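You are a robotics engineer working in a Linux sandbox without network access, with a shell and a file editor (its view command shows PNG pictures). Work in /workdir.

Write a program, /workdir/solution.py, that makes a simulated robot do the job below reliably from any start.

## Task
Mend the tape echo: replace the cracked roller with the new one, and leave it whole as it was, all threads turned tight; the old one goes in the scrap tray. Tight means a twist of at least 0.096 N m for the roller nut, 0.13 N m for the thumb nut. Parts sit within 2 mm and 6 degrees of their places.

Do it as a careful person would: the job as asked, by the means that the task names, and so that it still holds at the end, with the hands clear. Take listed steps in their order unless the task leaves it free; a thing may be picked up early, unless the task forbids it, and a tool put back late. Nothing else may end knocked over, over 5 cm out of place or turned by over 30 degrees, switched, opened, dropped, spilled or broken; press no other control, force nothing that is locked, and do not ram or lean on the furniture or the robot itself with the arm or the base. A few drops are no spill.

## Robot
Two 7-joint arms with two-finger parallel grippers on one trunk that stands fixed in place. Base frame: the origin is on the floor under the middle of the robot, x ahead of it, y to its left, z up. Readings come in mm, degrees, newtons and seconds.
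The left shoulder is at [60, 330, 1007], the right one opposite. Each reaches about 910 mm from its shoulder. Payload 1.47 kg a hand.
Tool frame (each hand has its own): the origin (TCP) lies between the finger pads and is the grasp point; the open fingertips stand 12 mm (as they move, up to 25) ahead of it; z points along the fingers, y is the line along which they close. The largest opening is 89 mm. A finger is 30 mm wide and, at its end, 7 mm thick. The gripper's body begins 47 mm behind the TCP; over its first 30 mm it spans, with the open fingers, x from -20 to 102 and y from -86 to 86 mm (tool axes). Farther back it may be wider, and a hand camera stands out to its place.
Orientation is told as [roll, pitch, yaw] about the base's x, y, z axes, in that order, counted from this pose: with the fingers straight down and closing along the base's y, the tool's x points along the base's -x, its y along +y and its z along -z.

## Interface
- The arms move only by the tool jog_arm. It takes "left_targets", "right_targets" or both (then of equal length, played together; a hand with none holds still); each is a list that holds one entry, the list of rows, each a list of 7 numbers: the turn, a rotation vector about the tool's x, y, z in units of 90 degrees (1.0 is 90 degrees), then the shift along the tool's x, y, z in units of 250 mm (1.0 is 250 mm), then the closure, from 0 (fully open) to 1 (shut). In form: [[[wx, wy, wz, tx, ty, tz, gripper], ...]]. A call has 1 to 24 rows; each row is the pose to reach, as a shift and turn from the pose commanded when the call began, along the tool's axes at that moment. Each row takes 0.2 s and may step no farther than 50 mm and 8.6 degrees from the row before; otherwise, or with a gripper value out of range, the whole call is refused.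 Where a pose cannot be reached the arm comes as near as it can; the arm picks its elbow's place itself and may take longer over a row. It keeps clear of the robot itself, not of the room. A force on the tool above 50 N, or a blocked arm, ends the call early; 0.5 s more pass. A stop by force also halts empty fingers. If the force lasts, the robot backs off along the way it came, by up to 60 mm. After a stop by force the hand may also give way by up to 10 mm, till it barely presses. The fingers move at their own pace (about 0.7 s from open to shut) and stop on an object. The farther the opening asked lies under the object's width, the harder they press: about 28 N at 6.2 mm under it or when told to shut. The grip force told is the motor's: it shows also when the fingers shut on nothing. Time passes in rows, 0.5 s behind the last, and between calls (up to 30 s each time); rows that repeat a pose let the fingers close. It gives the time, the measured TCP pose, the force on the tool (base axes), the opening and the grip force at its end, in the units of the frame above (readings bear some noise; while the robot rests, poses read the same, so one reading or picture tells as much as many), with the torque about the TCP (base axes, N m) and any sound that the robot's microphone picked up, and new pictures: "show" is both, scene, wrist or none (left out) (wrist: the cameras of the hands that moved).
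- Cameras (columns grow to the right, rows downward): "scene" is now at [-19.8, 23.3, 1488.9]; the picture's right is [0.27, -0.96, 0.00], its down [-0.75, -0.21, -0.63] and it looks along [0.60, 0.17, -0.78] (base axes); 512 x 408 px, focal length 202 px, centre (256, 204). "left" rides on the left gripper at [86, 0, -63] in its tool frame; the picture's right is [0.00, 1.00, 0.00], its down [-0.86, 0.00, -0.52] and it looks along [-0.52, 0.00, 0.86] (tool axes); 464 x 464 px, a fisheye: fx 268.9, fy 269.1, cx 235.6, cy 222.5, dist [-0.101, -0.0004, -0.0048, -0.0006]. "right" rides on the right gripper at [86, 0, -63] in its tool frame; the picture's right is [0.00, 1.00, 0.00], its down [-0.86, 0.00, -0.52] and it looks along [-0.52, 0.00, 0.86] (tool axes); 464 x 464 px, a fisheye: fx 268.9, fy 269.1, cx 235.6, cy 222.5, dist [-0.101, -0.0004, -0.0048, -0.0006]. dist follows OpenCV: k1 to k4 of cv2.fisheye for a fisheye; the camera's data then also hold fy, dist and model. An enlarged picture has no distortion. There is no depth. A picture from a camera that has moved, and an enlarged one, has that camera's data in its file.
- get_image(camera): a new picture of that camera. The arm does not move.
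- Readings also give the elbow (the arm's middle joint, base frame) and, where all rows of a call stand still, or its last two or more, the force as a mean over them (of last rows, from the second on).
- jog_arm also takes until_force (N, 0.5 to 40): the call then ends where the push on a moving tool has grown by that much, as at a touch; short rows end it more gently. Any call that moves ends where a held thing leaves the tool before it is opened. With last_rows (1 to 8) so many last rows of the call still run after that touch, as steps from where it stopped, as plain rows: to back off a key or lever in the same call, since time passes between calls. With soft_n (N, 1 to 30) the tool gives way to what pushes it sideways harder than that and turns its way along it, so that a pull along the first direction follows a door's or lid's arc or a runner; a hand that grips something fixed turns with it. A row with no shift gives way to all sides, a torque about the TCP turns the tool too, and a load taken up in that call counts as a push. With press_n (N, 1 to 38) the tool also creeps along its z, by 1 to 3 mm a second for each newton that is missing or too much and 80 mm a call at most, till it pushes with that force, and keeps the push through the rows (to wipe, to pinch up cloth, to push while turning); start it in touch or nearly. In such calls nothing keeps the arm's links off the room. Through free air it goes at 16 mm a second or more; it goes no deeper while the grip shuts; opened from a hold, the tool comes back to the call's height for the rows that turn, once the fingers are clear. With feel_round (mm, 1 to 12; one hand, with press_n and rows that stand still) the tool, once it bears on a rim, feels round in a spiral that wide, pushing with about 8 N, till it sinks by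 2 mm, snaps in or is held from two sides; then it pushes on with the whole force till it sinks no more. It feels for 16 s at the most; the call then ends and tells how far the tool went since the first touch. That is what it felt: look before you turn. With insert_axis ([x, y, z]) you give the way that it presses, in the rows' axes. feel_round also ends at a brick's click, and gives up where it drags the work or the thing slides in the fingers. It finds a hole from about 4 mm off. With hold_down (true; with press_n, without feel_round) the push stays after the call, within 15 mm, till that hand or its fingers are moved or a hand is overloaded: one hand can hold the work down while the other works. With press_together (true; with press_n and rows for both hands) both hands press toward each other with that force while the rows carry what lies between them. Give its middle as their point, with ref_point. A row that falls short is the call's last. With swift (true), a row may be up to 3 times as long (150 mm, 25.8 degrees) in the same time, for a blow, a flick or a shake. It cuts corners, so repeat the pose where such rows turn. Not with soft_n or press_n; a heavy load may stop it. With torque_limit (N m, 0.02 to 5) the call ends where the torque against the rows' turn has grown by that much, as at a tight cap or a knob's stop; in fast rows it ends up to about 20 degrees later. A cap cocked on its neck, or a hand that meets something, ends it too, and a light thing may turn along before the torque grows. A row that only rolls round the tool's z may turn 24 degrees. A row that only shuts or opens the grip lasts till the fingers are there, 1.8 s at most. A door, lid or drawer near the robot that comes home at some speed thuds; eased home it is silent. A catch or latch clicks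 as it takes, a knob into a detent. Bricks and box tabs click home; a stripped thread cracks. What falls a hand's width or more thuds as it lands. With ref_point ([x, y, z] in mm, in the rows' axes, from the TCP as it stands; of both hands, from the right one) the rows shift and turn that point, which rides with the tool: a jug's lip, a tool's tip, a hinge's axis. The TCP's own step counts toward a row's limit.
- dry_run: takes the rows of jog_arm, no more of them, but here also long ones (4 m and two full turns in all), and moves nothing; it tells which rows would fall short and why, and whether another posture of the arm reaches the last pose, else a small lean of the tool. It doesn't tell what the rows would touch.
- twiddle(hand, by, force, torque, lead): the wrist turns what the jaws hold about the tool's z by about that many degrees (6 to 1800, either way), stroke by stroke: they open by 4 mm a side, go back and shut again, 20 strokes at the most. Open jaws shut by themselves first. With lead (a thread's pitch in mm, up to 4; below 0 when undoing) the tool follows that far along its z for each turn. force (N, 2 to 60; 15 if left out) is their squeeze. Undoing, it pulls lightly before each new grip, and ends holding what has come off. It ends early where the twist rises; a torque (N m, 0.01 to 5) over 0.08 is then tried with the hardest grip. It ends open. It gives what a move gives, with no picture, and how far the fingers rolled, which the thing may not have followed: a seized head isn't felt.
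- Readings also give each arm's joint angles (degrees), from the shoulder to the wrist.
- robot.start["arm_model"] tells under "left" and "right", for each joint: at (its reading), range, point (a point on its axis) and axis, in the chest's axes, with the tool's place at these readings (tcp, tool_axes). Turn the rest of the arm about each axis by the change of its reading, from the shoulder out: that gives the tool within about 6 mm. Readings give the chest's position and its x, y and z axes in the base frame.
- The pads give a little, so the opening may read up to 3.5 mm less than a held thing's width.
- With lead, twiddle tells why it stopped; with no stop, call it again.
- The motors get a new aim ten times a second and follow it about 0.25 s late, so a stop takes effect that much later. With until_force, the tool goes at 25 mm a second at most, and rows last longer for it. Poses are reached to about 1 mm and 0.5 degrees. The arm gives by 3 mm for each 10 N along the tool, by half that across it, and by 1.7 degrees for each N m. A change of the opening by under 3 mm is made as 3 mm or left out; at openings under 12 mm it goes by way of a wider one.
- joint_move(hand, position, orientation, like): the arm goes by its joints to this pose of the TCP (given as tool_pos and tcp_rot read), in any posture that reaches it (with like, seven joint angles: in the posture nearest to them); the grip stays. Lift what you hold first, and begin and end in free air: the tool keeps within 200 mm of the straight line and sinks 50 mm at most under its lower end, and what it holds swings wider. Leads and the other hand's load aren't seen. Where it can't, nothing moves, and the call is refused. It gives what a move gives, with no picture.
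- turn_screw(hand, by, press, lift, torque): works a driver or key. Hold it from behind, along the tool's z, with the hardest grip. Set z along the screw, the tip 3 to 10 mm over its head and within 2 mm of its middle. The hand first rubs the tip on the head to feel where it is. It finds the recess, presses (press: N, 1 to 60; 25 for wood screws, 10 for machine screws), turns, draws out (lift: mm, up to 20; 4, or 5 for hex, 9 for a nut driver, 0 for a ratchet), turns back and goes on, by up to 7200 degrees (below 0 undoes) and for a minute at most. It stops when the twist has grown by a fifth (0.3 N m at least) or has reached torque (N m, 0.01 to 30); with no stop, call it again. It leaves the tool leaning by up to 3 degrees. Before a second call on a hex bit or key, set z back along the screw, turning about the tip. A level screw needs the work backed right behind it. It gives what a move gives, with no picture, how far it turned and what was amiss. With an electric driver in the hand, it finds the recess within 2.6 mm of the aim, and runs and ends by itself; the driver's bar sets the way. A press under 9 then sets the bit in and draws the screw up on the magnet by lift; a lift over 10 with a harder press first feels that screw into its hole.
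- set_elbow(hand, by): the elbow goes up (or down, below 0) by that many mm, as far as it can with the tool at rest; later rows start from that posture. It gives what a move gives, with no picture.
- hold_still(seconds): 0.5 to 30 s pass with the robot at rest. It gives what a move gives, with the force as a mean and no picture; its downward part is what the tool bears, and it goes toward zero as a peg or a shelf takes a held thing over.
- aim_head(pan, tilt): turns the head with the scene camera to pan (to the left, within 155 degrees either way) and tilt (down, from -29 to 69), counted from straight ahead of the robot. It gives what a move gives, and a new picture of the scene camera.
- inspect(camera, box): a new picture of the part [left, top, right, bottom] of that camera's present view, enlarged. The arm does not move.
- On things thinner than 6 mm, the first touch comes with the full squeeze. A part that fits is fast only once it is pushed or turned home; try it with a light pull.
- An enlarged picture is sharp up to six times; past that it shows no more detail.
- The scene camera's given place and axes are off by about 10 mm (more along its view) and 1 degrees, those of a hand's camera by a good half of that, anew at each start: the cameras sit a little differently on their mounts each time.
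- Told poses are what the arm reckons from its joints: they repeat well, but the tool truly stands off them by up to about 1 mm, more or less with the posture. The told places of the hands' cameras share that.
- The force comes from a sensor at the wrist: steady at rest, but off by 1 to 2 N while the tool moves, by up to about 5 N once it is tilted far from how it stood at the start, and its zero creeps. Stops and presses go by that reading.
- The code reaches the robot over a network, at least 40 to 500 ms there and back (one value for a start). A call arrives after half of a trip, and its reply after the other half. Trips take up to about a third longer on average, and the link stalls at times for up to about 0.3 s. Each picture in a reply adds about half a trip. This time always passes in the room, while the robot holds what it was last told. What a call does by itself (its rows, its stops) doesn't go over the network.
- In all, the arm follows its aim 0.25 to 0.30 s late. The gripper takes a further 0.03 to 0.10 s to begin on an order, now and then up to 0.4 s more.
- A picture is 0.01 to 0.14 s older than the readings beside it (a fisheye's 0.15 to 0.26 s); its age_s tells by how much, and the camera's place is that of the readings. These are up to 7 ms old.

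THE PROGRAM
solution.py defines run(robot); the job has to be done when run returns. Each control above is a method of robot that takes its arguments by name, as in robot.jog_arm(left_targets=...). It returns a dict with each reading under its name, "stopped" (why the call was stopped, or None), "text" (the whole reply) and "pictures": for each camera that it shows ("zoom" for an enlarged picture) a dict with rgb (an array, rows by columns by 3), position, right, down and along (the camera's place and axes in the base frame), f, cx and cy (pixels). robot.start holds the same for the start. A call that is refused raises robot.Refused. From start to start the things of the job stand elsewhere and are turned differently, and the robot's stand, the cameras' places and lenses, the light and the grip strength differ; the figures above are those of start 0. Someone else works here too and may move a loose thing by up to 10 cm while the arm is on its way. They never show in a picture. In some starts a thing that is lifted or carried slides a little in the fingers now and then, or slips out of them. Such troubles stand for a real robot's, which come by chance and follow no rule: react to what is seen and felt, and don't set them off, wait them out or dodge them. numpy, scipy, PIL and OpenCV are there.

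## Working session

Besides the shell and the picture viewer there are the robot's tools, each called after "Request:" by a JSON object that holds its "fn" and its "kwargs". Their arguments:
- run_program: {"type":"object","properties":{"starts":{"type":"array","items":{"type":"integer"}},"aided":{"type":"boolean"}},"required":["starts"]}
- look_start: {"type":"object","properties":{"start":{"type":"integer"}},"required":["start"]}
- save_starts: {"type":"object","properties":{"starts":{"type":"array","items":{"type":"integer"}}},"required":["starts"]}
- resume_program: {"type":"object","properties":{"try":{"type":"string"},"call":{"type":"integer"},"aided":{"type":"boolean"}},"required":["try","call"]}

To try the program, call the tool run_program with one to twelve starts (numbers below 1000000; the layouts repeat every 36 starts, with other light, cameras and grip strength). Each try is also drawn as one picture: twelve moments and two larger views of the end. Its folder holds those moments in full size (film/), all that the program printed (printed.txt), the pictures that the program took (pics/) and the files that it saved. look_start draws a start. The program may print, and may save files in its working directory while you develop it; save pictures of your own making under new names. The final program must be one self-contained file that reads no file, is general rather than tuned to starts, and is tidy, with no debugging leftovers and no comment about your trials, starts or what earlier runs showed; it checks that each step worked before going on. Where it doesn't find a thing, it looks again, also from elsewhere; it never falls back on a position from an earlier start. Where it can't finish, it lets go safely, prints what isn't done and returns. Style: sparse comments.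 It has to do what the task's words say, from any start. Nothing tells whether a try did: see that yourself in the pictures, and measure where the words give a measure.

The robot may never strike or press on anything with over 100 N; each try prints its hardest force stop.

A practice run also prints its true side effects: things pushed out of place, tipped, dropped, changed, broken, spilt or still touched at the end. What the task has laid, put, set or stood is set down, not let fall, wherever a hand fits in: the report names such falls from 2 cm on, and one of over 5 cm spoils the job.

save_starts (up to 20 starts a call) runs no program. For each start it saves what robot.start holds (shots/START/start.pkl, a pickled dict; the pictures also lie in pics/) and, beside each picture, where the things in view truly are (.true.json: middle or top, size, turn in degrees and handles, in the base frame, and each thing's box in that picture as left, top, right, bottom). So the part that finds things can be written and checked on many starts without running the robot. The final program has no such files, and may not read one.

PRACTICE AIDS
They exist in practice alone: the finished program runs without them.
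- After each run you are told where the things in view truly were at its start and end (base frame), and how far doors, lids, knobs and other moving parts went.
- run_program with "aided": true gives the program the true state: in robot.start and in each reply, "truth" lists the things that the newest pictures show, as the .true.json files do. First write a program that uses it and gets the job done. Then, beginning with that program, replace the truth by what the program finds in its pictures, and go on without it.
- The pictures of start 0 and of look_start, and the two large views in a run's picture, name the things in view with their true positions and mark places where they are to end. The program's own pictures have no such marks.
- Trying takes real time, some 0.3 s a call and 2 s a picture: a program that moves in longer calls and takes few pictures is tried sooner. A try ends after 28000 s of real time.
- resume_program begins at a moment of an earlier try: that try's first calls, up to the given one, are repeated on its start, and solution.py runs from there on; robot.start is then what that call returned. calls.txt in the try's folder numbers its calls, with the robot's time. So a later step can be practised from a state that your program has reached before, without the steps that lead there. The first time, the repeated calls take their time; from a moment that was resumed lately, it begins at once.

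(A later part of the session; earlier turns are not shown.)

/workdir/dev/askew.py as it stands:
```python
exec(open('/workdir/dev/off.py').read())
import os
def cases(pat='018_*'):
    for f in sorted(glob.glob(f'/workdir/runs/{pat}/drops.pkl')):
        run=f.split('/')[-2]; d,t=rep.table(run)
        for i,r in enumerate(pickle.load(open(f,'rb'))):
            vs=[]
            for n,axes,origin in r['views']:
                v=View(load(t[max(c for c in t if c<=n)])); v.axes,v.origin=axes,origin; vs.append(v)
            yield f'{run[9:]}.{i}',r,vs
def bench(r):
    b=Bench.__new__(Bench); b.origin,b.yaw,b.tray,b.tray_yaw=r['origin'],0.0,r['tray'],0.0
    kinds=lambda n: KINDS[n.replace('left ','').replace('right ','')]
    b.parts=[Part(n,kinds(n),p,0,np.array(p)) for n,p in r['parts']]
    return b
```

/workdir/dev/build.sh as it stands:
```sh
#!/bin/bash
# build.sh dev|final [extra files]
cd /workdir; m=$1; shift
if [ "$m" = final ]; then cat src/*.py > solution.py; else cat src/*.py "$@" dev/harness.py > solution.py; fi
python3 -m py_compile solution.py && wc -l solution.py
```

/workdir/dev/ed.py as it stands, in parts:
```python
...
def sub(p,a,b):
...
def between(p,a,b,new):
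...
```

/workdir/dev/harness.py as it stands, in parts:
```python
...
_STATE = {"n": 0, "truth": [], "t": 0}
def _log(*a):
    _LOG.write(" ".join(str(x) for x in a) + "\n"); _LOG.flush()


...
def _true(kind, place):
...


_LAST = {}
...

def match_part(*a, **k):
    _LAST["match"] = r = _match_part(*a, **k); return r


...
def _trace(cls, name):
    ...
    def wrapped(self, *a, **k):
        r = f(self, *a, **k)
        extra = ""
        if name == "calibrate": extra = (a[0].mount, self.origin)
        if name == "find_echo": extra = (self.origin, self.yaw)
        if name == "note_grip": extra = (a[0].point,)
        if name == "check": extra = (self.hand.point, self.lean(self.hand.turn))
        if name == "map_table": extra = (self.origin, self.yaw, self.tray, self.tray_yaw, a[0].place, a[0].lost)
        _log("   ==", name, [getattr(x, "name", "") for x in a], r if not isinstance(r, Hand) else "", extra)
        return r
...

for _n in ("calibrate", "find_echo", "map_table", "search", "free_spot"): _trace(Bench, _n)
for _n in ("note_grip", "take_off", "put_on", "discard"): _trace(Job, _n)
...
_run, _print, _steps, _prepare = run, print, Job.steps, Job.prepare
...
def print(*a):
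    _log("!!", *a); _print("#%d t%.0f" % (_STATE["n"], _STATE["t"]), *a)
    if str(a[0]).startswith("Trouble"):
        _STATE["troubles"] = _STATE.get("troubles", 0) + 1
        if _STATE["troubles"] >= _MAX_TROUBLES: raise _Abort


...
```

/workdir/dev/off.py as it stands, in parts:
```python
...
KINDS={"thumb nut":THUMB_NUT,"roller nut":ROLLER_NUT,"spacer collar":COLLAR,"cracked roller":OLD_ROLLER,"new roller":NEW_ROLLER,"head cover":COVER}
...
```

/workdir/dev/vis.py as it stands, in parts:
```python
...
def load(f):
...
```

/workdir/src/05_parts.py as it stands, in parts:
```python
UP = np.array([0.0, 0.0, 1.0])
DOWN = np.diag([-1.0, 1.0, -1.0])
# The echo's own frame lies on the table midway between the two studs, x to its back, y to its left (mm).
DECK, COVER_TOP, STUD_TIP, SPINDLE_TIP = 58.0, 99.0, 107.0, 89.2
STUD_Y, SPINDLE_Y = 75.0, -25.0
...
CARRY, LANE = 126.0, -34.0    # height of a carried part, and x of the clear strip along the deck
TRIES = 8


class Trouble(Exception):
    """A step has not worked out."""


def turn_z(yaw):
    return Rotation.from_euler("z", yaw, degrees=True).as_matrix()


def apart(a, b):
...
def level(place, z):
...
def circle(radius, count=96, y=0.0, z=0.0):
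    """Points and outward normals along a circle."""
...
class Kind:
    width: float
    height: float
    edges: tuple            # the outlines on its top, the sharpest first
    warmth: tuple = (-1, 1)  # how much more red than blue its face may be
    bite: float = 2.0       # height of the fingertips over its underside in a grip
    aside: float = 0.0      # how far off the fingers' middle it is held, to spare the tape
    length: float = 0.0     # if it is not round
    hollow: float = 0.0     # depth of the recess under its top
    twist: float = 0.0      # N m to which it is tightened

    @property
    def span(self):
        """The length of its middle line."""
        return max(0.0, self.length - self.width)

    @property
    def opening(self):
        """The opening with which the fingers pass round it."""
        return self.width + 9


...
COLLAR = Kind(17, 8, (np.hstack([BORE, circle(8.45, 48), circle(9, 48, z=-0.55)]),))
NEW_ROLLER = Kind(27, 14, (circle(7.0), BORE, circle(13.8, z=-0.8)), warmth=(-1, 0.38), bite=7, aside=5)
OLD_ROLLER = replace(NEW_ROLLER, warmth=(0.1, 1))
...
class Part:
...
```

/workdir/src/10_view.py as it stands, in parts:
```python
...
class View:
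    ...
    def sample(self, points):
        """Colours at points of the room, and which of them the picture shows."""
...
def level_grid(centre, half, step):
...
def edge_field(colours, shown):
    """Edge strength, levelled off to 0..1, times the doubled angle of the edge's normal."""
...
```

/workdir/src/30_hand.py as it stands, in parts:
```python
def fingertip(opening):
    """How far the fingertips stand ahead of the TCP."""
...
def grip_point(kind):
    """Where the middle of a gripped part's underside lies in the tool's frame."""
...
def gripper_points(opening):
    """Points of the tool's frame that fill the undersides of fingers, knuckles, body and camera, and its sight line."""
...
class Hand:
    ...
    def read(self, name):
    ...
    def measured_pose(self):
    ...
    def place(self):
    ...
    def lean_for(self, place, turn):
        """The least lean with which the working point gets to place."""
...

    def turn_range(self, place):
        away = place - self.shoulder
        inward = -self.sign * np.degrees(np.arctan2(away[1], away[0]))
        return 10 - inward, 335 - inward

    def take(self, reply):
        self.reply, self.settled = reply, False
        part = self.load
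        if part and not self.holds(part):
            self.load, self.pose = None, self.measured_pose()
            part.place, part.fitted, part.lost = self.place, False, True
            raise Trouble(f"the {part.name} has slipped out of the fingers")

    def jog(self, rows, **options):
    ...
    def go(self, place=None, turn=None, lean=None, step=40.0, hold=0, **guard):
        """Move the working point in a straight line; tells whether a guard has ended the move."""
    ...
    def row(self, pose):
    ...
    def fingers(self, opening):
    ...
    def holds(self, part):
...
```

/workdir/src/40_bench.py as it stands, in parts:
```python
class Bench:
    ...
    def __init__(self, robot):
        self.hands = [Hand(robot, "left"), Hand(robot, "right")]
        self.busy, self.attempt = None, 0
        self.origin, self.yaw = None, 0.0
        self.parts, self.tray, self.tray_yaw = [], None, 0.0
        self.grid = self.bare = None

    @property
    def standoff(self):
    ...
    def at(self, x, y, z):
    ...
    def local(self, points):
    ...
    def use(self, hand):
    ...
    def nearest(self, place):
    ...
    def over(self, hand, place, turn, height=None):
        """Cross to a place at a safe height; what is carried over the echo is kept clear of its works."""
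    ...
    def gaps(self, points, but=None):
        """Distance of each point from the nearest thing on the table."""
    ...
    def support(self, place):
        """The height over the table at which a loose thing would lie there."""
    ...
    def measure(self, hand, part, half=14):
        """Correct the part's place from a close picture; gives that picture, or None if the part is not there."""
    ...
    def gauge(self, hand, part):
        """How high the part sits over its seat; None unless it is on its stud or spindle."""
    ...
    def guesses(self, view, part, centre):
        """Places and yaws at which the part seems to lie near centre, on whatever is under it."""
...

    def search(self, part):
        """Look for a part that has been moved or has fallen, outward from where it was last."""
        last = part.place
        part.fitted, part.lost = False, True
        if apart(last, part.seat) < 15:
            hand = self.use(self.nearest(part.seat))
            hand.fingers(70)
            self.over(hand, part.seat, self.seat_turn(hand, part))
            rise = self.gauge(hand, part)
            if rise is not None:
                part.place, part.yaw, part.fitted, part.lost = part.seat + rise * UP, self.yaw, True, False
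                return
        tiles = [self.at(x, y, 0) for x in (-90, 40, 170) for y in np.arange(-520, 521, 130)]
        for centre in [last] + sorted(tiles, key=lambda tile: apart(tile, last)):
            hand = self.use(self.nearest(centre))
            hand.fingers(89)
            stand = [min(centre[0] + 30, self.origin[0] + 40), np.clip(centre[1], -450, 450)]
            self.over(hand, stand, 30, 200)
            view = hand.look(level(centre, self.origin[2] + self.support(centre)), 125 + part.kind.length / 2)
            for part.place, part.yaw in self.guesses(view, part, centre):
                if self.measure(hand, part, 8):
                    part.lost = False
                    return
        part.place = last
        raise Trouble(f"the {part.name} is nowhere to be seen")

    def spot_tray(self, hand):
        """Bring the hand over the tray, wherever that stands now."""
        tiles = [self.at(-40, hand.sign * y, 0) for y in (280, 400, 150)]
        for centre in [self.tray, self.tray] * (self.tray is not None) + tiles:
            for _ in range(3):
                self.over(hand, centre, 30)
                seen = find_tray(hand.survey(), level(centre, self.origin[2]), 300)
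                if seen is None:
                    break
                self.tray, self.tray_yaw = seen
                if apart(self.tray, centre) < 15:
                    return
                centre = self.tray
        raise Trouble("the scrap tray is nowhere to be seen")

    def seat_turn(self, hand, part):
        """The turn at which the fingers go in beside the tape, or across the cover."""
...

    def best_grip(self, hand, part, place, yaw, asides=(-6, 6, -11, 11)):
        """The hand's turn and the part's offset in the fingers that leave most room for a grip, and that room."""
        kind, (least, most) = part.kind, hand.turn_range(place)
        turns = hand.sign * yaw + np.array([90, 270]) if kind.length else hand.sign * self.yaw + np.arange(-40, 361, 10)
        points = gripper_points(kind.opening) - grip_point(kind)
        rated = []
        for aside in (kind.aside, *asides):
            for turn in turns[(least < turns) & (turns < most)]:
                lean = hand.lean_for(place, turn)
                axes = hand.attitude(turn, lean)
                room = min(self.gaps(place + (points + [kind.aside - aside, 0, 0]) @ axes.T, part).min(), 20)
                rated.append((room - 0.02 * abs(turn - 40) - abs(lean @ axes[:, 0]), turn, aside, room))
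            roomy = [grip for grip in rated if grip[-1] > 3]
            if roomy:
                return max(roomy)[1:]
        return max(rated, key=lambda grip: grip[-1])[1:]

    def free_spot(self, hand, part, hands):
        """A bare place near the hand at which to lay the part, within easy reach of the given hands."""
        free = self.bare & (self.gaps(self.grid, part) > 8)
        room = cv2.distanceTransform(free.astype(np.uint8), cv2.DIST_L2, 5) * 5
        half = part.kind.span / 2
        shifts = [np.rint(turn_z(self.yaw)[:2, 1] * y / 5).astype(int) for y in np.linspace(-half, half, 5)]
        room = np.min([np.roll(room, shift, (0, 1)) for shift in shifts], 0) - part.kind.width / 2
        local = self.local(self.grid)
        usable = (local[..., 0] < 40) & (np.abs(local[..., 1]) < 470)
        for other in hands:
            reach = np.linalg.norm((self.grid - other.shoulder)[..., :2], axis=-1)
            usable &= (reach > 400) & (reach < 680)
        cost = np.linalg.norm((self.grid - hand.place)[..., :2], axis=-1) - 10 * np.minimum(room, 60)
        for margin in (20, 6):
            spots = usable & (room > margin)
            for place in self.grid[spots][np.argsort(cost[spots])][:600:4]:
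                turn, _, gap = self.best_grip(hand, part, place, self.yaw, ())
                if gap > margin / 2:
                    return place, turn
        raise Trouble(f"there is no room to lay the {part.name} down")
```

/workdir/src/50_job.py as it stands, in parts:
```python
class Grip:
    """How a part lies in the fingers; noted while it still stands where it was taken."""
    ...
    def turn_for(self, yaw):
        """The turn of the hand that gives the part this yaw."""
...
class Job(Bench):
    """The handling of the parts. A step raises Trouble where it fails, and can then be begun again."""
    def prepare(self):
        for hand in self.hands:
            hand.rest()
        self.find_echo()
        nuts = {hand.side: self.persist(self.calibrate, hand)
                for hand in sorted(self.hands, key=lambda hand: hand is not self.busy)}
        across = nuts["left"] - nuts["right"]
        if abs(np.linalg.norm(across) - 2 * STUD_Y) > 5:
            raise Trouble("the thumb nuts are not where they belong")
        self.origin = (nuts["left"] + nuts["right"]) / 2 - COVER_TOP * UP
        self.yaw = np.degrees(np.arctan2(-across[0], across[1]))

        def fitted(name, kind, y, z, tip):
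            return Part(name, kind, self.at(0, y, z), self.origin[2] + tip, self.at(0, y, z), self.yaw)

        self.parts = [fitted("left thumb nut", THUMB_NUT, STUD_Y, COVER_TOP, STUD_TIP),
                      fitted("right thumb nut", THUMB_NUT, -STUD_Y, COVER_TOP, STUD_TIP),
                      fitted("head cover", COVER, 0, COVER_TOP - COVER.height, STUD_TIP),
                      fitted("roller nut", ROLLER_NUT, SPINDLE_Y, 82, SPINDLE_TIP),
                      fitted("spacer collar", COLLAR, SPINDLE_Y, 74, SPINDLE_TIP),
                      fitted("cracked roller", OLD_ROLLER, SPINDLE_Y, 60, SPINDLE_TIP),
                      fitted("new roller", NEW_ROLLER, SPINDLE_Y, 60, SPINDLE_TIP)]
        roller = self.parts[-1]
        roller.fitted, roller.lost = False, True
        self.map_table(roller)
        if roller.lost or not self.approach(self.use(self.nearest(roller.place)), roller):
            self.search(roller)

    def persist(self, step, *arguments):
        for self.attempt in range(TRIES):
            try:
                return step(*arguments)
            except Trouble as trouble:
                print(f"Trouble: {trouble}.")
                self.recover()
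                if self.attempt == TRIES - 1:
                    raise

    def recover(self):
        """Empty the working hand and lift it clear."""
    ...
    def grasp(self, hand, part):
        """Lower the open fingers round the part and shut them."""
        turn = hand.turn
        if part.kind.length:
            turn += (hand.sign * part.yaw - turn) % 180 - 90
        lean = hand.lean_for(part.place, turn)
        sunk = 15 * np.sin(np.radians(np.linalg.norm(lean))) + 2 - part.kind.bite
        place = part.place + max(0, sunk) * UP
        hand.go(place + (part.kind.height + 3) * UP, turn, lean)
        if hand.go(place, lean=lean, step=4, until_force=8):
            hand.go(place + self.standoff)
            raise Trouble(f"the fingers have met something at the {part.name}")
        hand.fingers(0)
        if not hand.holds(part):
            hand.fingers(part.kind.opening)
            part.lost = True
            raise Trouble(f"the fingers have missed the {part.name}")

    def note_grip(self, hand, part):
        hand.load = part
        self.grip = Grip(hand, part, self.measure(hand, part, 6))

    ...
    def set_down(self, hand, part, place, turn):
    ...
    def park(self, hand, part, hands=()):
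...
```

View /tmp/m.png

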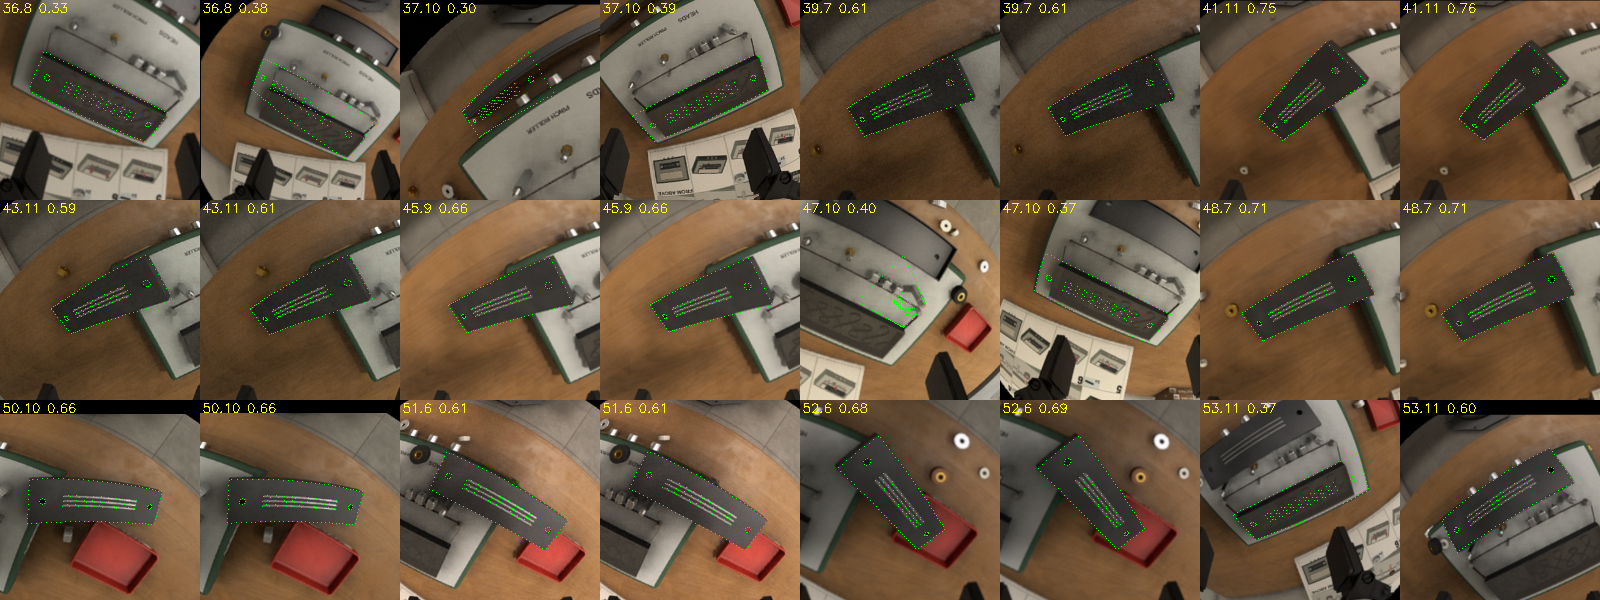

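```bash
cd /workdir && cp -r src old/src_018 && cat > src/25_askew.py <<'E'


def pose_axes(poses):
    """A pose is the middle of a part, its tilt as a level rotation vector, and its yaw."""
    return (Rotation.from_rotvec(poses[..., 3:] * [1, 1, 0], degrees=True)
            * Rotation.from_rotvec(poses[..., 3:] * UP, degrees=True)).as_matrix()


def solid_edges(kind):
    """Points and tangents of the edges that show of a part, from its middle; a round one has its y toward the eye."""
    radius, half = kind.width / 2 - 0.3, kind.height / 2
    if kind.length:
        points, normals = kind.edges[0][:, ::3]
        return np.array([points + half * UP, np.cross(UP, normals)])
    face = np.hstack([circle(radius, 24, z=half), circle(kind.eye, 12, z=half)])
    points, normals = np.hstack([face, circle(radius, 24, z=-half)[:, 1:12]])
    sides = [((x, 0, z), UP) for x in (-radius, radius) for z in np.linspace(-half, half, 6)[1:-1]]
    return np.hstack([[points, np.cross(UP, normals)], np.swapaxes(sides, 0, 1)])


class Tracing:
    """The edges of a picture, drawn on a level grid."""

    def __init__(self, view, centre, half, step):
        grid = level_grid(centre, half, step)
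        self.field = edge_field(*view.sample(grid))
        self.origin, self.corner, self.step = view.origin, grid[0, 0] - view.origin, step

    def scores(self, kind, poses):
        """How well a part's edges agree with the picture in each pose; one straight line counts for little."""
        rays, axes = poses[:, :3] - self.origin, pose_axes(poses).swapaxes(1, 2)
        if not kind.length:
            z = -axes[:, 2] * np.sign((axes[:, 2] * rays).sum(1, keepdims=True))
            x = np.cross(z, rays)
            x /= np.linalg.norm(x, axis=1, keepdims=True) + 1e-9
            axes = np.stack([x, np.cross(z, x), z], 1)
        points, tangents = solid_edges(kind)[:, None] @ axes
        points += rays[:, None]
        points /= points[..., 2:]
        tangents = (tangents - tangents[..., 2:] * points) @ [1, 1j, 0] + 1e-6
        cells = np.rint((points * self.corner[2] - self.corner) / self.step).clip(0, len(self.field) - 1).astype(int)
        weights = np.abs(tangents)
        ways = -(tangents / weights) ** 2
        ways -= 0.7 * np.average(ways, 1, weights)[:, None]
        return np.average((self.field[cells[..., 0], cells[..., 1]] * ways.conj()).real, 1, weights)


def fit_poses(views, kind, swarms, random):
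    """Breed each swarm of poses toward what the pictures show; gives the best score and pose of each, best first."""
    steps, spread = ((4, 2.5, 1.5, 0.8), (3, 3, 3, 2, 3, 2)) if kind.length else ((1.1, 0.6), (3, 3, 3, 12, 12, 0))
    middles = np.vstack(swarms)[:, :3]
    centre, half = middles.mean(0), 0.6 * np.ptp(middles, axis=0).max() + 0.7 * kind.length + 40
    swarms, best = list(swarms), {}
    for step in steps:
        tracings = [Tracing(view, centre, half, step) for view in views]
        for index in [*range(len(swarms))] * 7:
            poses = swarms[index]
            scores = np.sort([tracing.scores(kind, poses) for tracing in tracings], 0)[len(views) // 4:].mean(0)
            poses = poses[np.argsort(-scores)[:40]]
            best[index] = scores.max(), poses[0]
            changes = random.normal(size=(15, *poses.shape)) * random.random((15, len(poses), 1))
            swarms[index] = np.vstack([poses, *(poses + changes * spread * step)])
    return sorted(best.values(), key=lambda fit: -fit[0])
E
cat > /tmp/e.py <<'E'
exec(open('/workdir/dev/ed.py').read())
sub(P,'DECK, COVER_TOP, STUD_TIP, SPINDLE_TIP = 58.0','DECK, COVER_TOP, STUD_TIP, SPINDLE_TIP = 56.0')
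sub(P,'''    length: float = 0.0     # if it is not round
''','''    eye: float = 3.3        # radius of the ring in its middle
    length: float = 0.0     # if it is not round
''')
sub(P,'warmth=(-1, 0.38), bite=7, aside=5)','warmth=(-1, 0.38), bite=7, aside=5, eye=7)')
sub(P,'''class Trouble(Exception):
    """A step has not worked out."""
''','''class Trouble(Exception):
    """A step has not worked out."""


class Missing(Trouble):
    """A part has been looked for everywhere in vain."""
''')
between(B,'    def search(self, part):','    def spot_tray','''    def askew_guesses(self, view, part, centre):
        """Poses in which the part seems to lean or lie on its side near centre."""
        kind, swarms = part.kind, []
        for cell in level_grid(level(centre, self.origin[2]), 75, 75).reshape(-1, 3):
            if kind.length:
                poses = self.random.uniform([-38, -38, 10, -35, -25, -40], [38, 38, 110, 35, 25, 40], (1000, 6))
                poses += np.r_[cell, 0, 0, self.yaw]
            else:
                places = cell + self.random.uniform(-38, 38, (20000, 3)) * [1, 1, 0] + kind.width / 2 * UP
                places[self.gaps(places) < 2] += DECK * UP
                tilts = np.vstack([tilt * circle(1, 5000)[1] for tilt in (90, 90, 90, 30)])
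                poses = np.hstack([places, tilts])[self.gaps(places) > 2]
            swarms += [poses] * (len(poses) > 0)
        fits = fit_poses([view], kind, swarms, self.random)
        return [pose for score, pose in fits if score > 0.45 and self.gaps(pose[:3]) > 1][:2]

    def verify(self, hand, part, pose):
        """The part's pose from close pictures all round a guess, or None if it is not there."""
        kind, middle, views = part.kind, pose[:3], []
        for turn in (30, 120, 210, 290):
            stand = middle + hand.attitude(turn, np.zeros(3)) @ [50, 0, 0]
            self.over(hand, stand, turn, max(140, self.local(middle)[2] + 70 + kind.length / 3))
            views.append(hand.look(middle, 45 + kind.length / 2))
        poses = np.tile(pose, (6000, 1))
        poses[:, :3] += np.outer(self.random.normal(0, 7, len(poses)), self.random.normal(0, 0.3, 3) + UP)
        poses[:, :5] += self.random.normal(0, [5, 5, 0] + [4 if kind.length else 20] * 2, (len(poses), 5))
        score, pose = fit_poses(views, kind, np.split(poses, 3), self.random)[0]
        return pose if score > 0.45 and self.gaps(pose[:3]) > 1 else None

    def search(self, part):
        """Look for a part that has been moved or has fallen, outward from where it was last.
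        Gives its pose if it is found askew."""
        last = part.place
        part.fitted, part.lost = False, True
        if apart(last, part.seat) < 15:
            hand = self.use(self.nearest(part.seat))
            hand.fingers(70)
            self.over(hand, part.seat, self.seat_turn(hand, part))
            rise = self.gauge(hand, part)
            if rise is not None:
                part.place, part.yaw, part.fitted, part.lost = part.seat + rise * UP, self.yaw, True, False
                return None
        tiles = [self.at(x, y, 0) for x in (-90, 40, 170) for y in np.arange(-520, 521, 130)]
        tiles = [last] + sorted(tiles, key=lambda tile: apart(tile, last))
        rounds = [(tile, turn) for turn in (30, 150, 250) for tile in tiles]
        for centre, turn in sorted(rounds, key=lambda stop: apart(stop[0], last) + 2 * stop[1]):
            hand = self.use(self.nearest(centre))
            hand.fingers(89)
            stand = centre - hand.attitude(turn, np.zeros(3)) @ [30, 0, 0]
            self.over(hand, [min(stand[0], self.origin[0] + 40), np.clip(stand[1], -450, 450)], turn, 200)
            view = hand.look(level(centre, self.origin[2] + self.support(centre)), 125 + part.kind.length / 2)
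            for part.place, part.yaw in self.guesses(view, part, centre):
                if self.measure(hand, part, 8):
                    part.lost = False
                    return None
            for guess in self.askew_guesses(view, part, centre):
                pose = self.verify(hand, part, guess)
                if pose is not None:
                    part.place = pose[:3]
                    return pose
            part.place = last
        raise Missing(f"the {part.name} is nowhere to be seen")

''')
sub(B,'''        self.grid = self.bare = None
''','''        self.grid = self.bare = None
        self.random = np.random.default_rng(0)
''')
E
python3 /tmp/e.py; cat dev/ed.py
cat > /tmp/a.py <<'E'
exec(open('/workdir/dev/askew.py').read())
import time
class Mock:
    def attitude(s,*a): return np.eye(3)
    def look(s,*a): return s.vs.pop(0)
for tag,r,vs in cases():
    t=r['truth']
    if t is None or len(vs)<5: continue
    k=KINDS[r['name']]; c=np.array(t['centre']); t0=time.time(); b=bench(r); b.random=np.random.default_rng(0); b.over=lambda *a: None
    part=Part('x',k,c,0,c); centre=r['drop']; far=np.abs(c-centre)[:2].max()>105
    if far: centre=c+(centre-c)*80/np.abs(c-centre)[:2].max()
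    gs=b.askew_guesses(vs[0],part,centre); t1=time.time()-t0
    hit=[g for g in gs if np.linalg.norm(g[:3]-c)<25]
    g=hit[0] if hit else np.r_[c+[3,-3,4],60*(not k.length),0,0]
    h=Mock(); h.vs=vs[1:]; _f=fit_poses; L=[]
    def fit_poses(*a): L.append(_f(*a)); return L[-1]
    p=b.verify(h,part,g); fit_poses=_f; s,q=L[0][0]
    print(tag,r['name'][:9],t['tilt'],'far'*int(far),[int(np.linalg.norm(g[:3]-c)) for g in gs],'%.2f e%.1f t%2.0f'%(s,np.linalg.norm(q[:3]-c),np.degrees(np.arccos(abs(pose_axes(q)[2,2])))),p is not None,'%.0f+%.0fs'%(t1,time.time()-t0-t1))
E
python3 /tmp/a.py
```

```text
P,V,F,H,B,J=['/workdir/src/'+n for n in ('05_parts.py','10_view.py','20_find.py','30_hand.py','40_bench.py','50_job.py')]
def sub(p,a,b):
    s=open(p).read(); assert s.count(a)>=1,(p,a); open(p,'w').write(s.replace(a,b))
def between(p,a,b,new):
    s=open(p).read(); i=s.index(a); j=s.index(b,i) if b else len(s); open(p,'w').write(s[:i]+new+s[j:])
36.6 cracked r 45  [30, 6] 0.70 e0.4 t47 True 1+0s
36.7 new rolle 7  [1, 114] 0.91 e1.6 t 7 True 1+0s
37.0 spacer co 90  [188, 4] 0.69 e1.4 t87 True 1+0s
37.2 roller nu 90 far [124, 125] 0.65 e0.8 t88 True 1+0s
37.4 thumb nut 6  [2, 73] 0.90 e0.6 t 2 True 1+0s
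37.10 head cove 90  [] 0.25 e27.4 t 5 False 1+2s
39.1 spacer co 90 far [168, 131] 0.69 e2.2 t87 True 1+0s
39.3 roller nu 90 far [174] 0.61 e1.7 t89 True 1+0s
39.7 head cove 22  [1, 3] 0.64 e2.3 t22 True 2+2s
41.5 thumb nut 0  [40, 101] 0.77 e0.3 t 4 True 1+0s
41.7 thumb nut 6  [5, 82] 0.89 e0.6 t 3 True 1+0s
41.10 new rolle 180  [118, 117] 0.90 e0.7 t 1 True 1+0s
41.11 head cove 33  [3, 9] 0.63 e1.2 t33 True 2+2s
43.3 roller nu 90  [99, 69] 0.71 e2.3 t90 True 1+0s
43.5 thumb nut 0  [1, 64] 0.84 e0.9 t 2 True 1+0s
43.7 thumb nut 90  [81, 5] 0.44 e4.1 t60 False 1+0s
45.1 spacer co 180  [92, 66] 0.48 e3.3 t15 False 1+0s
47.0 spacer co 90  [59, 115] 0.66 e18.5 t24 False 1+0s
47.4 thumb nut 90  [111, 113] 0.72 e1.4 t90 True 1+0s
47.9 new rolle 174  [5, 84] 0.91 e1.3 t 7 True 1+0s
47.10 head cove 174  [] 0.36 e2.3 t 7 False 2+2s
48.1 spacer co 90 far [187, 106] 0.71 e2.0 t87 True 1+0s
50.1 spacer co 90  [88, 2] 0.67 e2.3 t87 True 1+0s
50.2 roller nu 90 far [5, 3] 0.55 e14.2 t44 True 1+0s
50.4 thumb nut 90  [1, 1] 0.67 e1.1 t89 True 1+0s
50.7 thumb nut 90  [7, 128] 0.42 e10.2 t58 False 1+0s
50.9 new rolle 0  [121, 69] 0.80 e0.9 t 2 False 1+0s
50.10 head cove 21  [4, 0] 0.69 e0.9 t21 True 1+2s
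51.0 spacer co 90  [54, 5] 0.64 e2.7 t89 True 1+0s
51.1 roller nu 90  [3, 71] 0.48 e0.9 t17 True 1+0s
51.2 thumb nut 0  [101, 100] 0.83 e0.1 t 1 True 1+0s
51.6 head cove 0  [] 0.61 e0.8 t 1 False 1+2s
53.0 spacer co 6  [8, 72] 0.90 e0.7 t 6 True 1+0s
53.1 roller nu 90  [75, 126] 0.39 e1.2 t38 False 1+0s
53.4 thumb nut 90  [206, 5] 0.68 e1.0 t89 True 1+0s
53.6 thumb nut 90  [5, 131] 0.63 e0.8 t89 True 1+0s
53.8 cracked r 9  [7, 129] 0.72 e1.4 t 8 True 1+0s
53.10 new rolle 155  [1, 114] 0.83 e0.6 t23 True 1+0s
53.11 head cove 20  [2] 0.62 e1.3 t19 True 1+2s
```

```bash
cd /workdir && cat > /tmp/e.py <<'E'
exec(open('/workdir/dev/ed.py').read())
A='/workdir/src/25_askew.py'
sub(A,'''        ways -= 0.7 * np.average(ways, 1, weights)[:, None]
        return np.average((self.field[cells[..., 0], cells[..., 1]] * ways.conj()).real, 1, weights)
''','''        main = np.average(ways, 1, weights)
        agreement = self.field[cells[..., 0], cells[..., 1]] * (ways - 0.7 * main[:, None]).conj()
        return np.average(agreement.real, 1, weights) / (1 - 0.7 * np.minimum(np.abs(main), 0.6) ** 2)
''')
sub(A,'''def fit_poses(views, kind, swarms, random):''','''def fit_poses(views, kind, swarms, spread, random):''')
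sub(A,'''    steps, spread = ((4, 2.5, 1.5, 0.8), (3, 3, 3, 2, 3, 2)) if kind.length else ((1.1, 0.6), (3, 3, 3, 12, 12, 0))
''','')
sub(A,'for step in steps:','for step in (4, 2.5, 1.5, 0.8) if kind.length else (1.0, 0.6):')
between(B,'    def askew_guesses','    def search','''    def askew_guesses(self, view, part, centre):
        """Poses in which the cover seems to lean, or a round part to lie on its side, near centre."""
        kind, swarms = part.kind, []
        for cell in level_grid(level(centre, self.origin[2]), 75, 75).reshape(-1, 3):
            if kind.length:
                poses = self.random.uniform([-38, -38, 10, -35, -25, -40], [38, 38, 110, 35, 25, 40], (1000, 6))
                swarms.append(poses + np.r_[cell, 0, 0, self.yaw])
                continue
            places = level_grid(cell + kind.width / 2 * UP, 38, 2).reshape(-1, 3)
            places[self.gaps(places) < 2] += DECK * UP
            sight_lines = np.linspace(places, 0.6 * places + 0.4 * view.origin, 30)
            places = places[self.gaps(sight_lines).min(0) > 1]
            if len(places):
                swarms.append(np.array([(*place, *tilt) for place in places for tilt in 90 * circle(1, 24)[1, :12]]))
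        fits = swarms and fit_poses([view], kind, swarms, (3, 3, 3, 2, 3, 2) if kind.length else (2, 2, 0, 8, 8, 0), self.random)
        return [pose for score, pose in fits if score > 0.5][:2]

    def verify(self, hand, part, pose):
        """The part's pose from close pictures all round a guess, or None if it is not there."""
        kind, middle, views = part.kind, pose[:3], []
        for turn in (30, 120, 210, 290):
            stand = middle + hand.attitude(turn, np.zeros(3)) @ [50, 0, 0]
            self.over(hand, stand, turn, max(140, self.local(middle)[2] + 70 + kind.length / 3))
            views.append(hand.look(middle, 45 + kind.length / 2))
        spread = np.array((3, 3, 3, 2, 3, 2) if kind.length else (3, 3, 3, 12, 12, 0))
        swarms = pose + 1.4 * spread * self.random.normal(size=(4, 4000, 6))
        score, pose = fit_poses(views, kind, swarms, spread, self.random)[0]
        return pose if score > 0.5 and (kind.length or self.gaps(pose[:3]) > 1) else None

''')
E
python3 /tmp/e.py; sed -i 's/np.r_\[c+\[3,-3,4\],60\*(not k.length),0,0\]/np.r_[c+[3,-3,4],0,0,0]/; s/if t is None or len(vs)<5: continue/if t is None or len(vs)<5 or (min(t["tilt"],180-t["tilt"])<12 and "cover" not in r["name"]): continue/' /tmp/a.py; python3 /tmp/a.py
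```

```text
36.6 cracked r 45  [174, 174] 0.74 e0.3 t46 True 2+1s
37.0 spacer co 90  [2, 214] 0.86 e1.3 t86 True 2+1s
37.2 roller nu 90 far [128, 0] 0.73 e0.7 t88 True 2+1s
37.10 head cove 90  [181, 160] 0.34 e27.4 t 5 False 1+3s
39.1 spacer co 90 far [166, 147] 0.53 e0.8 t30 True 2+1s
39.3 roller nu 90 far [] 0.45 e2.5 t14 False 2+1s
39.7 head cove 22  [2, 4] 0.84 e2.1 t22 True 1+3s
41.11 head cove 33  [7, 8] 0.81 e1.3 t32 True 1+3s
43.3 roller nu 90  [188, 188] 0.57 e11.1 t43 True 2+1s
43.7 thumb nut 90  [5, 107] 0.54 e3.4 t87 True 2+1s
47.0 spacer co 90  [2, 70] 0.71 e2.4 t84 True 2+1s
47.4 thumb nut 90  [1, 92] 0.81 e1.6 t89 True 2+1s
47.10 head cove 174  [6, 109] 0.48 e2.3 t 8 False 1+3s
48.1 spacer co 90 far [151, 106] 0.87 e2.2 t87 True 2+1s
50.1 spacer co 90  [85, 2] 0.80 e2.4 t88 True 2+1s
50.2 roller nu 90 far [205, 193] 0.60 e13.4 t47 True 2+1s
50.4 thumb nut 90  [1, 1] 0.82 e0.9 t89 True 2+1s
50.7 thumb nut 90  [1, 108] 0.66 e0.3 t88 True 1+1s
50.10 head cove 21  [2, 4] 0.90 e0.4 t21 True 2+3s
51.0 spacer co 90  [2, 2] 0.76 e2.3 t89 True 2+1s
51.1 roller nu 90  [1, 70] 0.74 e0.4 t86 True 1+1s
51.6 head cove 0  [4, 4] 0.82 e0.3 t 0 True 2+3s
53.1 roller nu 90  [81, 126] 0.42 e4.7 t59 False 2+1s
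53.4 thumb nut 90  [2, 106] 0.79 e0.9 t89 True 2+1s
53.6 thumb nut 90  [0, 131] 0.70 e0.9 t89 True 2+1s
53.10 new rolle 155  [115, 115] 0.84 e0.7 t24 True 2+1s
53.11 head cove 20  [5, 80] 0.81 e1.2 t21 True 2+3s
```

```bash
cd /workdir && cat > /tmp/e.py <<'E'
exec(open('/workdir/dev/ed.py').read())
sub(B,'''        fits = swarms and fit_poses([view], kind, swarms, (3, 3, 3, 2, 3, 2) if kind.length else (2, 2, 0, 8, 8, 0), self.random)
        return [pose for score, pose in fits if score > 0.5][:2]
''','''        spread = (3, 3, 3, 2, 3, 2) if kind.length else (2, 2, 0, 8, 8, 0)
        fits = swarms and fit_poses([view], kind, swarms, spread, self.random)
        return [pose for score, pose in fits if score > 0.55][:2]
''')
sub(B,'return pose if score > 0.5 and','return pose if score > 0.6 and')
between(B,'    def best_grip','    def free_spot','''    def room(self, part, place, axes, point):
        """The gap that the open hand keeps to all else, with the given point of its frame at place."""
        points = place + (gripper_points(part.kind.opening) - point) @ axes.T
        return min(self.gaps(points, part).min(), 20)

    def best_grip(self, hand, part, place, yaw, asides=ASIDES):
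        """The hand's turn and the part's offset in the fingers that leave most room for a grip, and that room."""
        kind, rated = part.kind, []
        turns = hand.turns(place, yaw + 90, 180) if kind.length else hand.turns(place, self.yaw, 10)
        for aside in (kind.aside, *asides):
            for turn in turns:
                lean = hand.lean_for(place, turn)
                axes = hand.attitude(turn, lean)
                room = self.room(part, place, axes, [aside, *grip_point(kind)[1:]])
                rated.append((room - 0.02 * abs(turn - 40) - abs(lean @ axes[:, 0]), turn, aside, room))
            roomy = [grip for grip in rated if grip[-1] > 3]
            if roomy:
                return max(roomy)[1:]
        return max(rated, key=lambda grip: grip[-1])[1:]

''')
sub(P,'TRIES = 8\n','ASIDES = (-6, 6, -11, 11)     # how far off the fingers\' middle a part may be taken where it is hemmed in\nTRIES = 8\n')
between(H,'    def turn_range','    def take(','''    def turns(self, place, yaw, step):
        """The turns that the wrist has room for at place, in steps from the given yaw."""
        away = place - self.shoulder
        least = 10 + self.sign * np.degrees(np.arctan2(away[1], away[0]))
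        return np.arange(least + (self.sign * yaw - least) % step, least + 325, step)

''')
s=open(J).read()
s=s.replace('self.search(','self.locate(')
open(J,'w').write(s)
sub(J,'''            except Trouble as trouble:
                print(f"Trouble: {trouble}.")
                self.recover()
                if self.attempt == TRIES - 1:
''','''            except Trouble as trouble:
                print(f"Trouble: {trouble}.")
                self.recover()
                if self.attempt == TRIES - 1 or isinstance(trouble, Missing):
''')
between(J,'        hand.go(place + (part.kind.height + 3) * UP, turn, lean)','    def note_grip','''        self.close_on(hand, part, place, turn, lean, (part.kind.height + 3) * UP)

    def close_on(self, hand, part, place, turn, lean, run_up):
        hand.go(place + run_up, turn, lean)
        if hand.go(place, lean=lean, step=4, until_force=8):
            hand.go(place + run_up, lean=lean)
            part.lost = True
            raise Trouble(f"the fingers have met something at the {part.name}")
        hand.fingers(0)
        if not hand.holds(part):
            hand.fingers(part.kind.opening)
            part.lost = True
            raise Trouble(f"the fingers have missed the {part.name}")

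    def set_right(self, part, pose):
        """Take up a part that is askew and lay it down; one on its side is laid leaning, so that it tips over flat."""
        kind, middle, axes = part.kind, pose[:3], pose_axes(pose)
        hand, axis = self.use(self.nearest(middle)), axes[:, 2] * np.sign(axes[2, 2])
        hinge, tilt = np.cross(UP, axis) / np.hypot(*axis[:2]), np.degrees(np.arccos(axis[2]))
        yaw = pose[5] if kind.length else np.degrees(np.arctan2(hinge[1], hinge[0]))
        on_side = tilt > 50
        depth = fingertip(kind.width) - (4 if on_side else kind.height / 2 - kind.bite)
        grips = [(turn, pitch * hinge, [aside, 0, depth]) for aside in (0, *ASIDES)
                 for pitch in ((0, 20, -20) if on_side else (tilt,)) for turn in hand.turns(middle, yaw + 90, 180)]
        turn, lean, point = max(grips, key=lambda grip: min(self.room(part, middle, hand.attitude(*grip[:2]), grip[2]), 4))
        hand.point = np.array(point)
        hand.fingers(kind.opening)
        self.over(hand, middle, turn)
        self.close_on(hand, part, middle, turn, lean, -30 * hand.attitude(turn, lean)[:, 2])
        hand.load, part.yaw = part, yaw
        self.grip = Grip(hand, part)
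        self.grip.frame = Rotation.from_euler("y", 135, degrees=True).as_matrix() if on_side else self.grip.axes.T @ axes
        ...

''')
E
echo
```

```text
(no output)
```

```bash
cd /workdir && python3 - <<'E'
s=open('/tmp/e.py').read()
i=s.index("    def set_right"); 
s=s[:i]+'''    def set_right(self, part, pose):
        """Take up a part that is askew and lay it down; one on its side is laid leaning, so that it tips over flat."""
        kind, middle, axes = part.kind, pose[:3], pose_axes(pose)
        hand, axis = self.use(self.nearest(middle)), axes[:, 2] * np.sign(axes[2, 2])
        hinge, tilt = np.cross(UP, axis) / np.hypot(*axis[:2]), np.degrees(np.arccos(axis[2]))
        part.yaw = pose[5] if kind.length else np.degrees(np.arctan2(hinge[1], hinge[0]))
        on_side = tilt > 50
        lean = hand.lean_for(middle, 180) if on_side else min(tilt, 30) * hinge
        grips = [(turn, np.array([aside, 0, fingertip(kind.width) - 4]))
                 for aside in (0, *ASIDES) for turn in hand.turns(middle, part.yaw + 90, 180)]
        rooms = [self.room(part, middle, hand.attitude(turn, lean), point) for turn, point in grips]
        turn, hand.point = grips[np.minimum(rooms, 4).argmax()]
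        tool = hand.attitude(turn, lean)
        hand.fingers(kind.opening)
        self.over(hand, middle, turn)
        self.close_on(hand, part, middle, turn, lean, -30 * tool[:, 2])
        hand.load = part
        self.grip = Grip(hand, part, tilt=45 * np.cross(UP, tool[:, 0]) if on_side else tilt * hinge)
        lowest = max(0.35 * (kind.width + kind.height), 0.65 * (20 + hand.point[0])) if on_side else kind.height / 2
        hand.point = hand.point - lowest * self.grip.frame[:, 2]
        hand.go(hand.place + 30 * UP, lean=lean, step=8)
        self.park(hand, part)

    def locate(self, part):
        """Find a lost part, and see that it lies flat."""
        pose = self.search(part)
        if pose is not None:
            self.set_right(part, pose)
        if part.lost:
            raise Trouble(f"the {part.name} is not where it was laid")

\'\'\')
sub(J,'    def __init__(self, hand, part, view=None):','    def __init__(self, hand, part, view=None, tilt=(0, 0, 0)):')
sub(J,'self.frame = self.axes.T @ turn_z(self.yaw)','self.frame = self.axes.T @ Rotation.from_rotvec(tilt, degrees=True).as_matrix() @ turn_z(self.yaw)')
sub(J,"""        self.set_down(hand, part, *self.free_spot(hand, part, [hand, *hands]))
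""","""        place, turn = self.free_spot(hand, part, [hand, *hands])
        self.set_down(hand, part, place, turn if np.linalg.norm(self.grip.lean(turn)) < 25 else 180)
""")
sub(J,"            self.locate(roller)","            self.persist(self.locate, roller)")
s=open(J).read().replace('pose = self.locate(part)','pose = self.search(part)'); open(J,'w').write(s)
'''
open('/tmp/e.py','w').write(s)
E
python3 /tmp/e.py && grep -n "search(\|locate(\|turn_range" src/*.py | cut -c1-120
cat > dev/drops.py <<'E'

_MAX_TROUBLES = 60

def _drop_test(job, part, rng):
    for k in range(2):
        hand = job.persist(job.pick, part)
        s, u = hand.sign, rng.random()
        if part.kind.length:
            at, way = (((LANE, s * rng.uniform(130, 240)), (0, rng.choice([-1, 1]))) if u < 0.6 else ((rng.uniform(-30, 0), rng.uniform(-40, 40)), (0, rng.choice([-1, 1]))))
        elif u < 0.7: at, way = (rng.uniform(-34, 20), s * rng.uniform(146, 158)), (0, s)
        else: at, way = (rng.uniform(-15, 0), s * 75 if "thumb" in part.name else -25), (0, rng.choice([-1, 1]))
        place, way = job.at(*at, 128), np.array([*way, 0.0])
        speed = 15
        job.over(hand, place - 1.5 * speed * way, job.grip.turn_for(job.yaw) if part.kind.length else hand.turn, 128)
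        rows = []
        for i in (1, 2, 3):
            if i == 2: hand.closure = 1 - part.kind.opening / 89
            rows.append(hand.row(hand.pose + np.r_[i * speed * way, 0, 0, 0, 0]))
        hand.load, part.lost, part.place, part.fitted = None, True, place, False
        hand.jog(rows); hand.pose = hand.measured_pose()
        _log("DROP", part.name, np.round(at), way[:2]); n = _STATE["n"]
        job.persist(job.take_off, part)
        _log("RECOVERED", part.name, _STATE["n"] - n, "calls")

_steps0 = Job.steps
def _steps_drop(job):
    rng = np.random.default_rng(int(abs(job.parts[-1].place[0] * 1000)))
    def test(part):
        try: _drop_test(job, part, rng)
        except Trouble as t: _log("GAVE UP", t); job.recover()
        except Exception: _log(_tb.format_exc()); _print("BUG", _tb.format_exc()[-200:]); job.recover()
    p = job.parts
    return _steps0(job)[:5] + [("old", job.take_off, p[5])] + [("drop", test, p[i]) for i in (2, 4, 3, 0, 1, 5, 6)]
Job.steps = _steps_drop
_QUIET = True
E
python3 - <<'E'
s=open('/workdir/dev/harness.py').read()
s=s.replace('''_log("!!", *a); _print("#%d t%.0f" % (_STATE["n"], _STATE["t"]), *a)''','''_log("!!", *a)
    if not globals().get("_QUIET"): _print("#%d t%.0f" % (_STATE["n"], _STATE["t"]), *a)''')
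s=s.replace('"map_table", "search", "free_spot")','"map_table", "search", "free_spot", "askew_guesses", "verify")')
s=s.replace('''        if name == "note_grip"''','''        if name == "verify": extra = ("guess", a[2], "true", _true(a[1].kind, a[2]), _LAST.get("poses"))
        if name == "askew_guesses": extra = ("true", _true(a[1].kind, a[2]), _LAST.get("poses"))
        if name == "note_grip"''')
s=s.replace('''def match_part(*a, **k):''','''_fit_poses = fit_poses


def fit_poses(*a):
    r = _fit_poses(*a); _LAST["poses"] = [round(float(s), 2) for s, _ in r[:4]]; return r


def match_part(*a, **k):''')
s=s.replace('''[getattr(x, "name", "") for x in a]''','''[x.name for x in a if isinstance(x, Part)]''')
open('/workdir/dev/harness.py','w').write(s)
E
dev/build.sh dev dev/drops.py
```

```text
src/40_bench.py:229:    def search(self, part):
src/50_job.py:161:    def locate(self, part):
src/50_job.py:163:        pose = self.search(part)
src/50_job.py:176:            self.locate(part)
src/50_job.py:262:            self.locate(part)
src/50_job.py:273:            self.locate(part)
src/50_job.py:328:            self.locate(part)
1515 solution.py
```

```bash
cd /workdir && cat > dev/fake.py <<'E'
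exec(open('/workdir/dev/off.py').read())
import zlib
class Fake:
    class Refused(Exception): pass
    def __init__(s,run):
        rs=pickle.load(open(f'/workdir/runs/{run}/replies.pkl','rb'))['replies']; s.start=dict(rs[0]); s.r=dict(rs[253]); s.width=24; s.log=[]
        for k in s.start['pictures'].values(): k['rgb']=np.zeros((464,464,3),np.uint8)
    def jog_arm(s,**k):
        side='left' if 'left_targets' in k else 'right'; row=np.array(k[side+'_targets'][0][-1]); r=s.r=dict(s.r,stopped=None)
        A=Rotation.from_euler('xyz',r[side+'_tcp_rot'],degrees=True).as_matrix()@DOWN
        r[side+'_tool_pos']=(r[side+'_tool_pos']+A@row[3:6]*250).tolist()
        A=A@Rotation.from_rotvec(row[:3]*90,degrees=True).as_matrix(); r[side+'_tcp_rot']=Rotation.from_matrix(A@DOWN).as_euler('xyz',degrees=True).tolist()
        r[side+'_opening']=max(89*(1-row[6]),s.width); r[side+'_finger_force']=28*(row[6]>0.99)
        if k.get('until_force')==3: r['stopped']='touch'
        s.log.append((side[0],np.round(r[side+'_tool_pos']),np.round(r[side+'_tcp_rot']),round(r[side+'_opening']))); return r
    def hold_still(s,**k): return s.r
    set_elbow=joint_move=hold_still
    def get_image(s,camera): return dict(pictures={camera:s.start['pictures'][camera]})
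    def inspect(s,camera,box): return dict(pictures={'zoom':s.start['pictures'][camera]})
def make(run='017_start36'):
    f=Fake(run); job=Job(f); st=pickle.loads(zlib.decompress(open(glob.glob(f'/workdir/runs/{run}/state_06*')[0],'rb').read()))
    vars(job).update(st['job']); job.grid=level_grid(st['grid'],620,5)
    for h,d in zip(job.hands,st['hands']): vars(h).update(d); h.reply=f.r
    job.parts=[Part(**dict(d,kind=KINDS[d['kind']])) for d in st['parts']]; job.busy=job.hands[st['busy']]
    return f,job
E
cat > /tmp/a.py <<'E'
exec(open('/workdir/dev/fake.py').read())
for i,pose in ((0,[600,300,752,60,67,0]),(2,[600,-120,782,22,1,-5])):
    f,job=make(); p=job.parts[i]; p.lost=True; f.width=p.kind.width
    try: job.set_right(p,np.array(pose,float))
    except Trouble as t: print(t)
    for l in f.log[-11:]: print(*l)
    print()
f,job=make(); p=job.parts[4]
import time; t=time.time()
try: job.search(p)
except Trouble as e: print(e,len(f.log),time.time()-t)
E
python3 /tmp/a.py
```

```text
l [599. 300. 803.] [ -0.   0. 138.] 33
l [599. 300. 773.] [ -0.   0. 138.] 33
l [599. 300. 773.] [ -0.   0. 138.] 24
l [599. 300. 803.] [ -0.   0. 138.] 24
l [599. 300. 896.] [ -0.   0. 138.] 24
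l [553. 285. 896.] [  -0.    0. -180.] 24
l [532. 285. 799.] [   0.   41. -180.] 24
l [532. 285. 775.] [   0.   41. -180.] 24
l [532. 285. 763.] [   0.   41. -180.] 24
l [532. 285. 763.] [   0.   41. -180.] 33
l [554. 285. 799.] [  -0.    0. -180.] 33

r [ 601. -137.  827.] [ -3.  22. -95.] 65
r [ 600. -126.  799.] [ -3.  22. -95.] 65
r [ 600. -126.  799.] [ -3.  22. -95.] 56
r [ 600. -126.  829.] [ -3.  22. -95.] 56
r [ 599. -116.  892.] [  0.  -0. -95.] 56
r [ 670. -229.  892.] [  0.  -0. -90.] 56
r [ 670. -229.  796.] [  0.  -0. -89.] 56
r [ 670. -229.  772.] [  0.  -0. -89.] 56
r [ 670. -229.  760.] [  0.  -0. -89.] 56
r [ 670. -229.  760.] [  0.  -0. -89.] 65
r [ 670. -229.  795.] [  0.  -0. -89.] 65

the spacer collar is nowhere to be seen 229 158.93458700180054
```

```bash
cd /workdir && cat > /tmp/e.py <<'E'
exec(open('/workdir/dev/ed.py').read())
between(B,'        tiles = [self.at(x, y, 0) for x in (-90, 40, 170)','            hand = self.use(self.nearest(centre))','''        tiles = [last] + [self.at(x, y, 0) for x in (-70, 130) for y in np.arange(-510, 511, 170)]
        stops = [(tile, turn) for tile in tiles for turn in (30, 150, 250)]
        for centre, turn in sorted(stops, key=lambda stop: apart(stop[0], last) + 2 * stop[1]):
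''')
E
python3 /tmp/e.py; dev/build.sh dev dev/drops.py
```

```text
1514 solution.py
```

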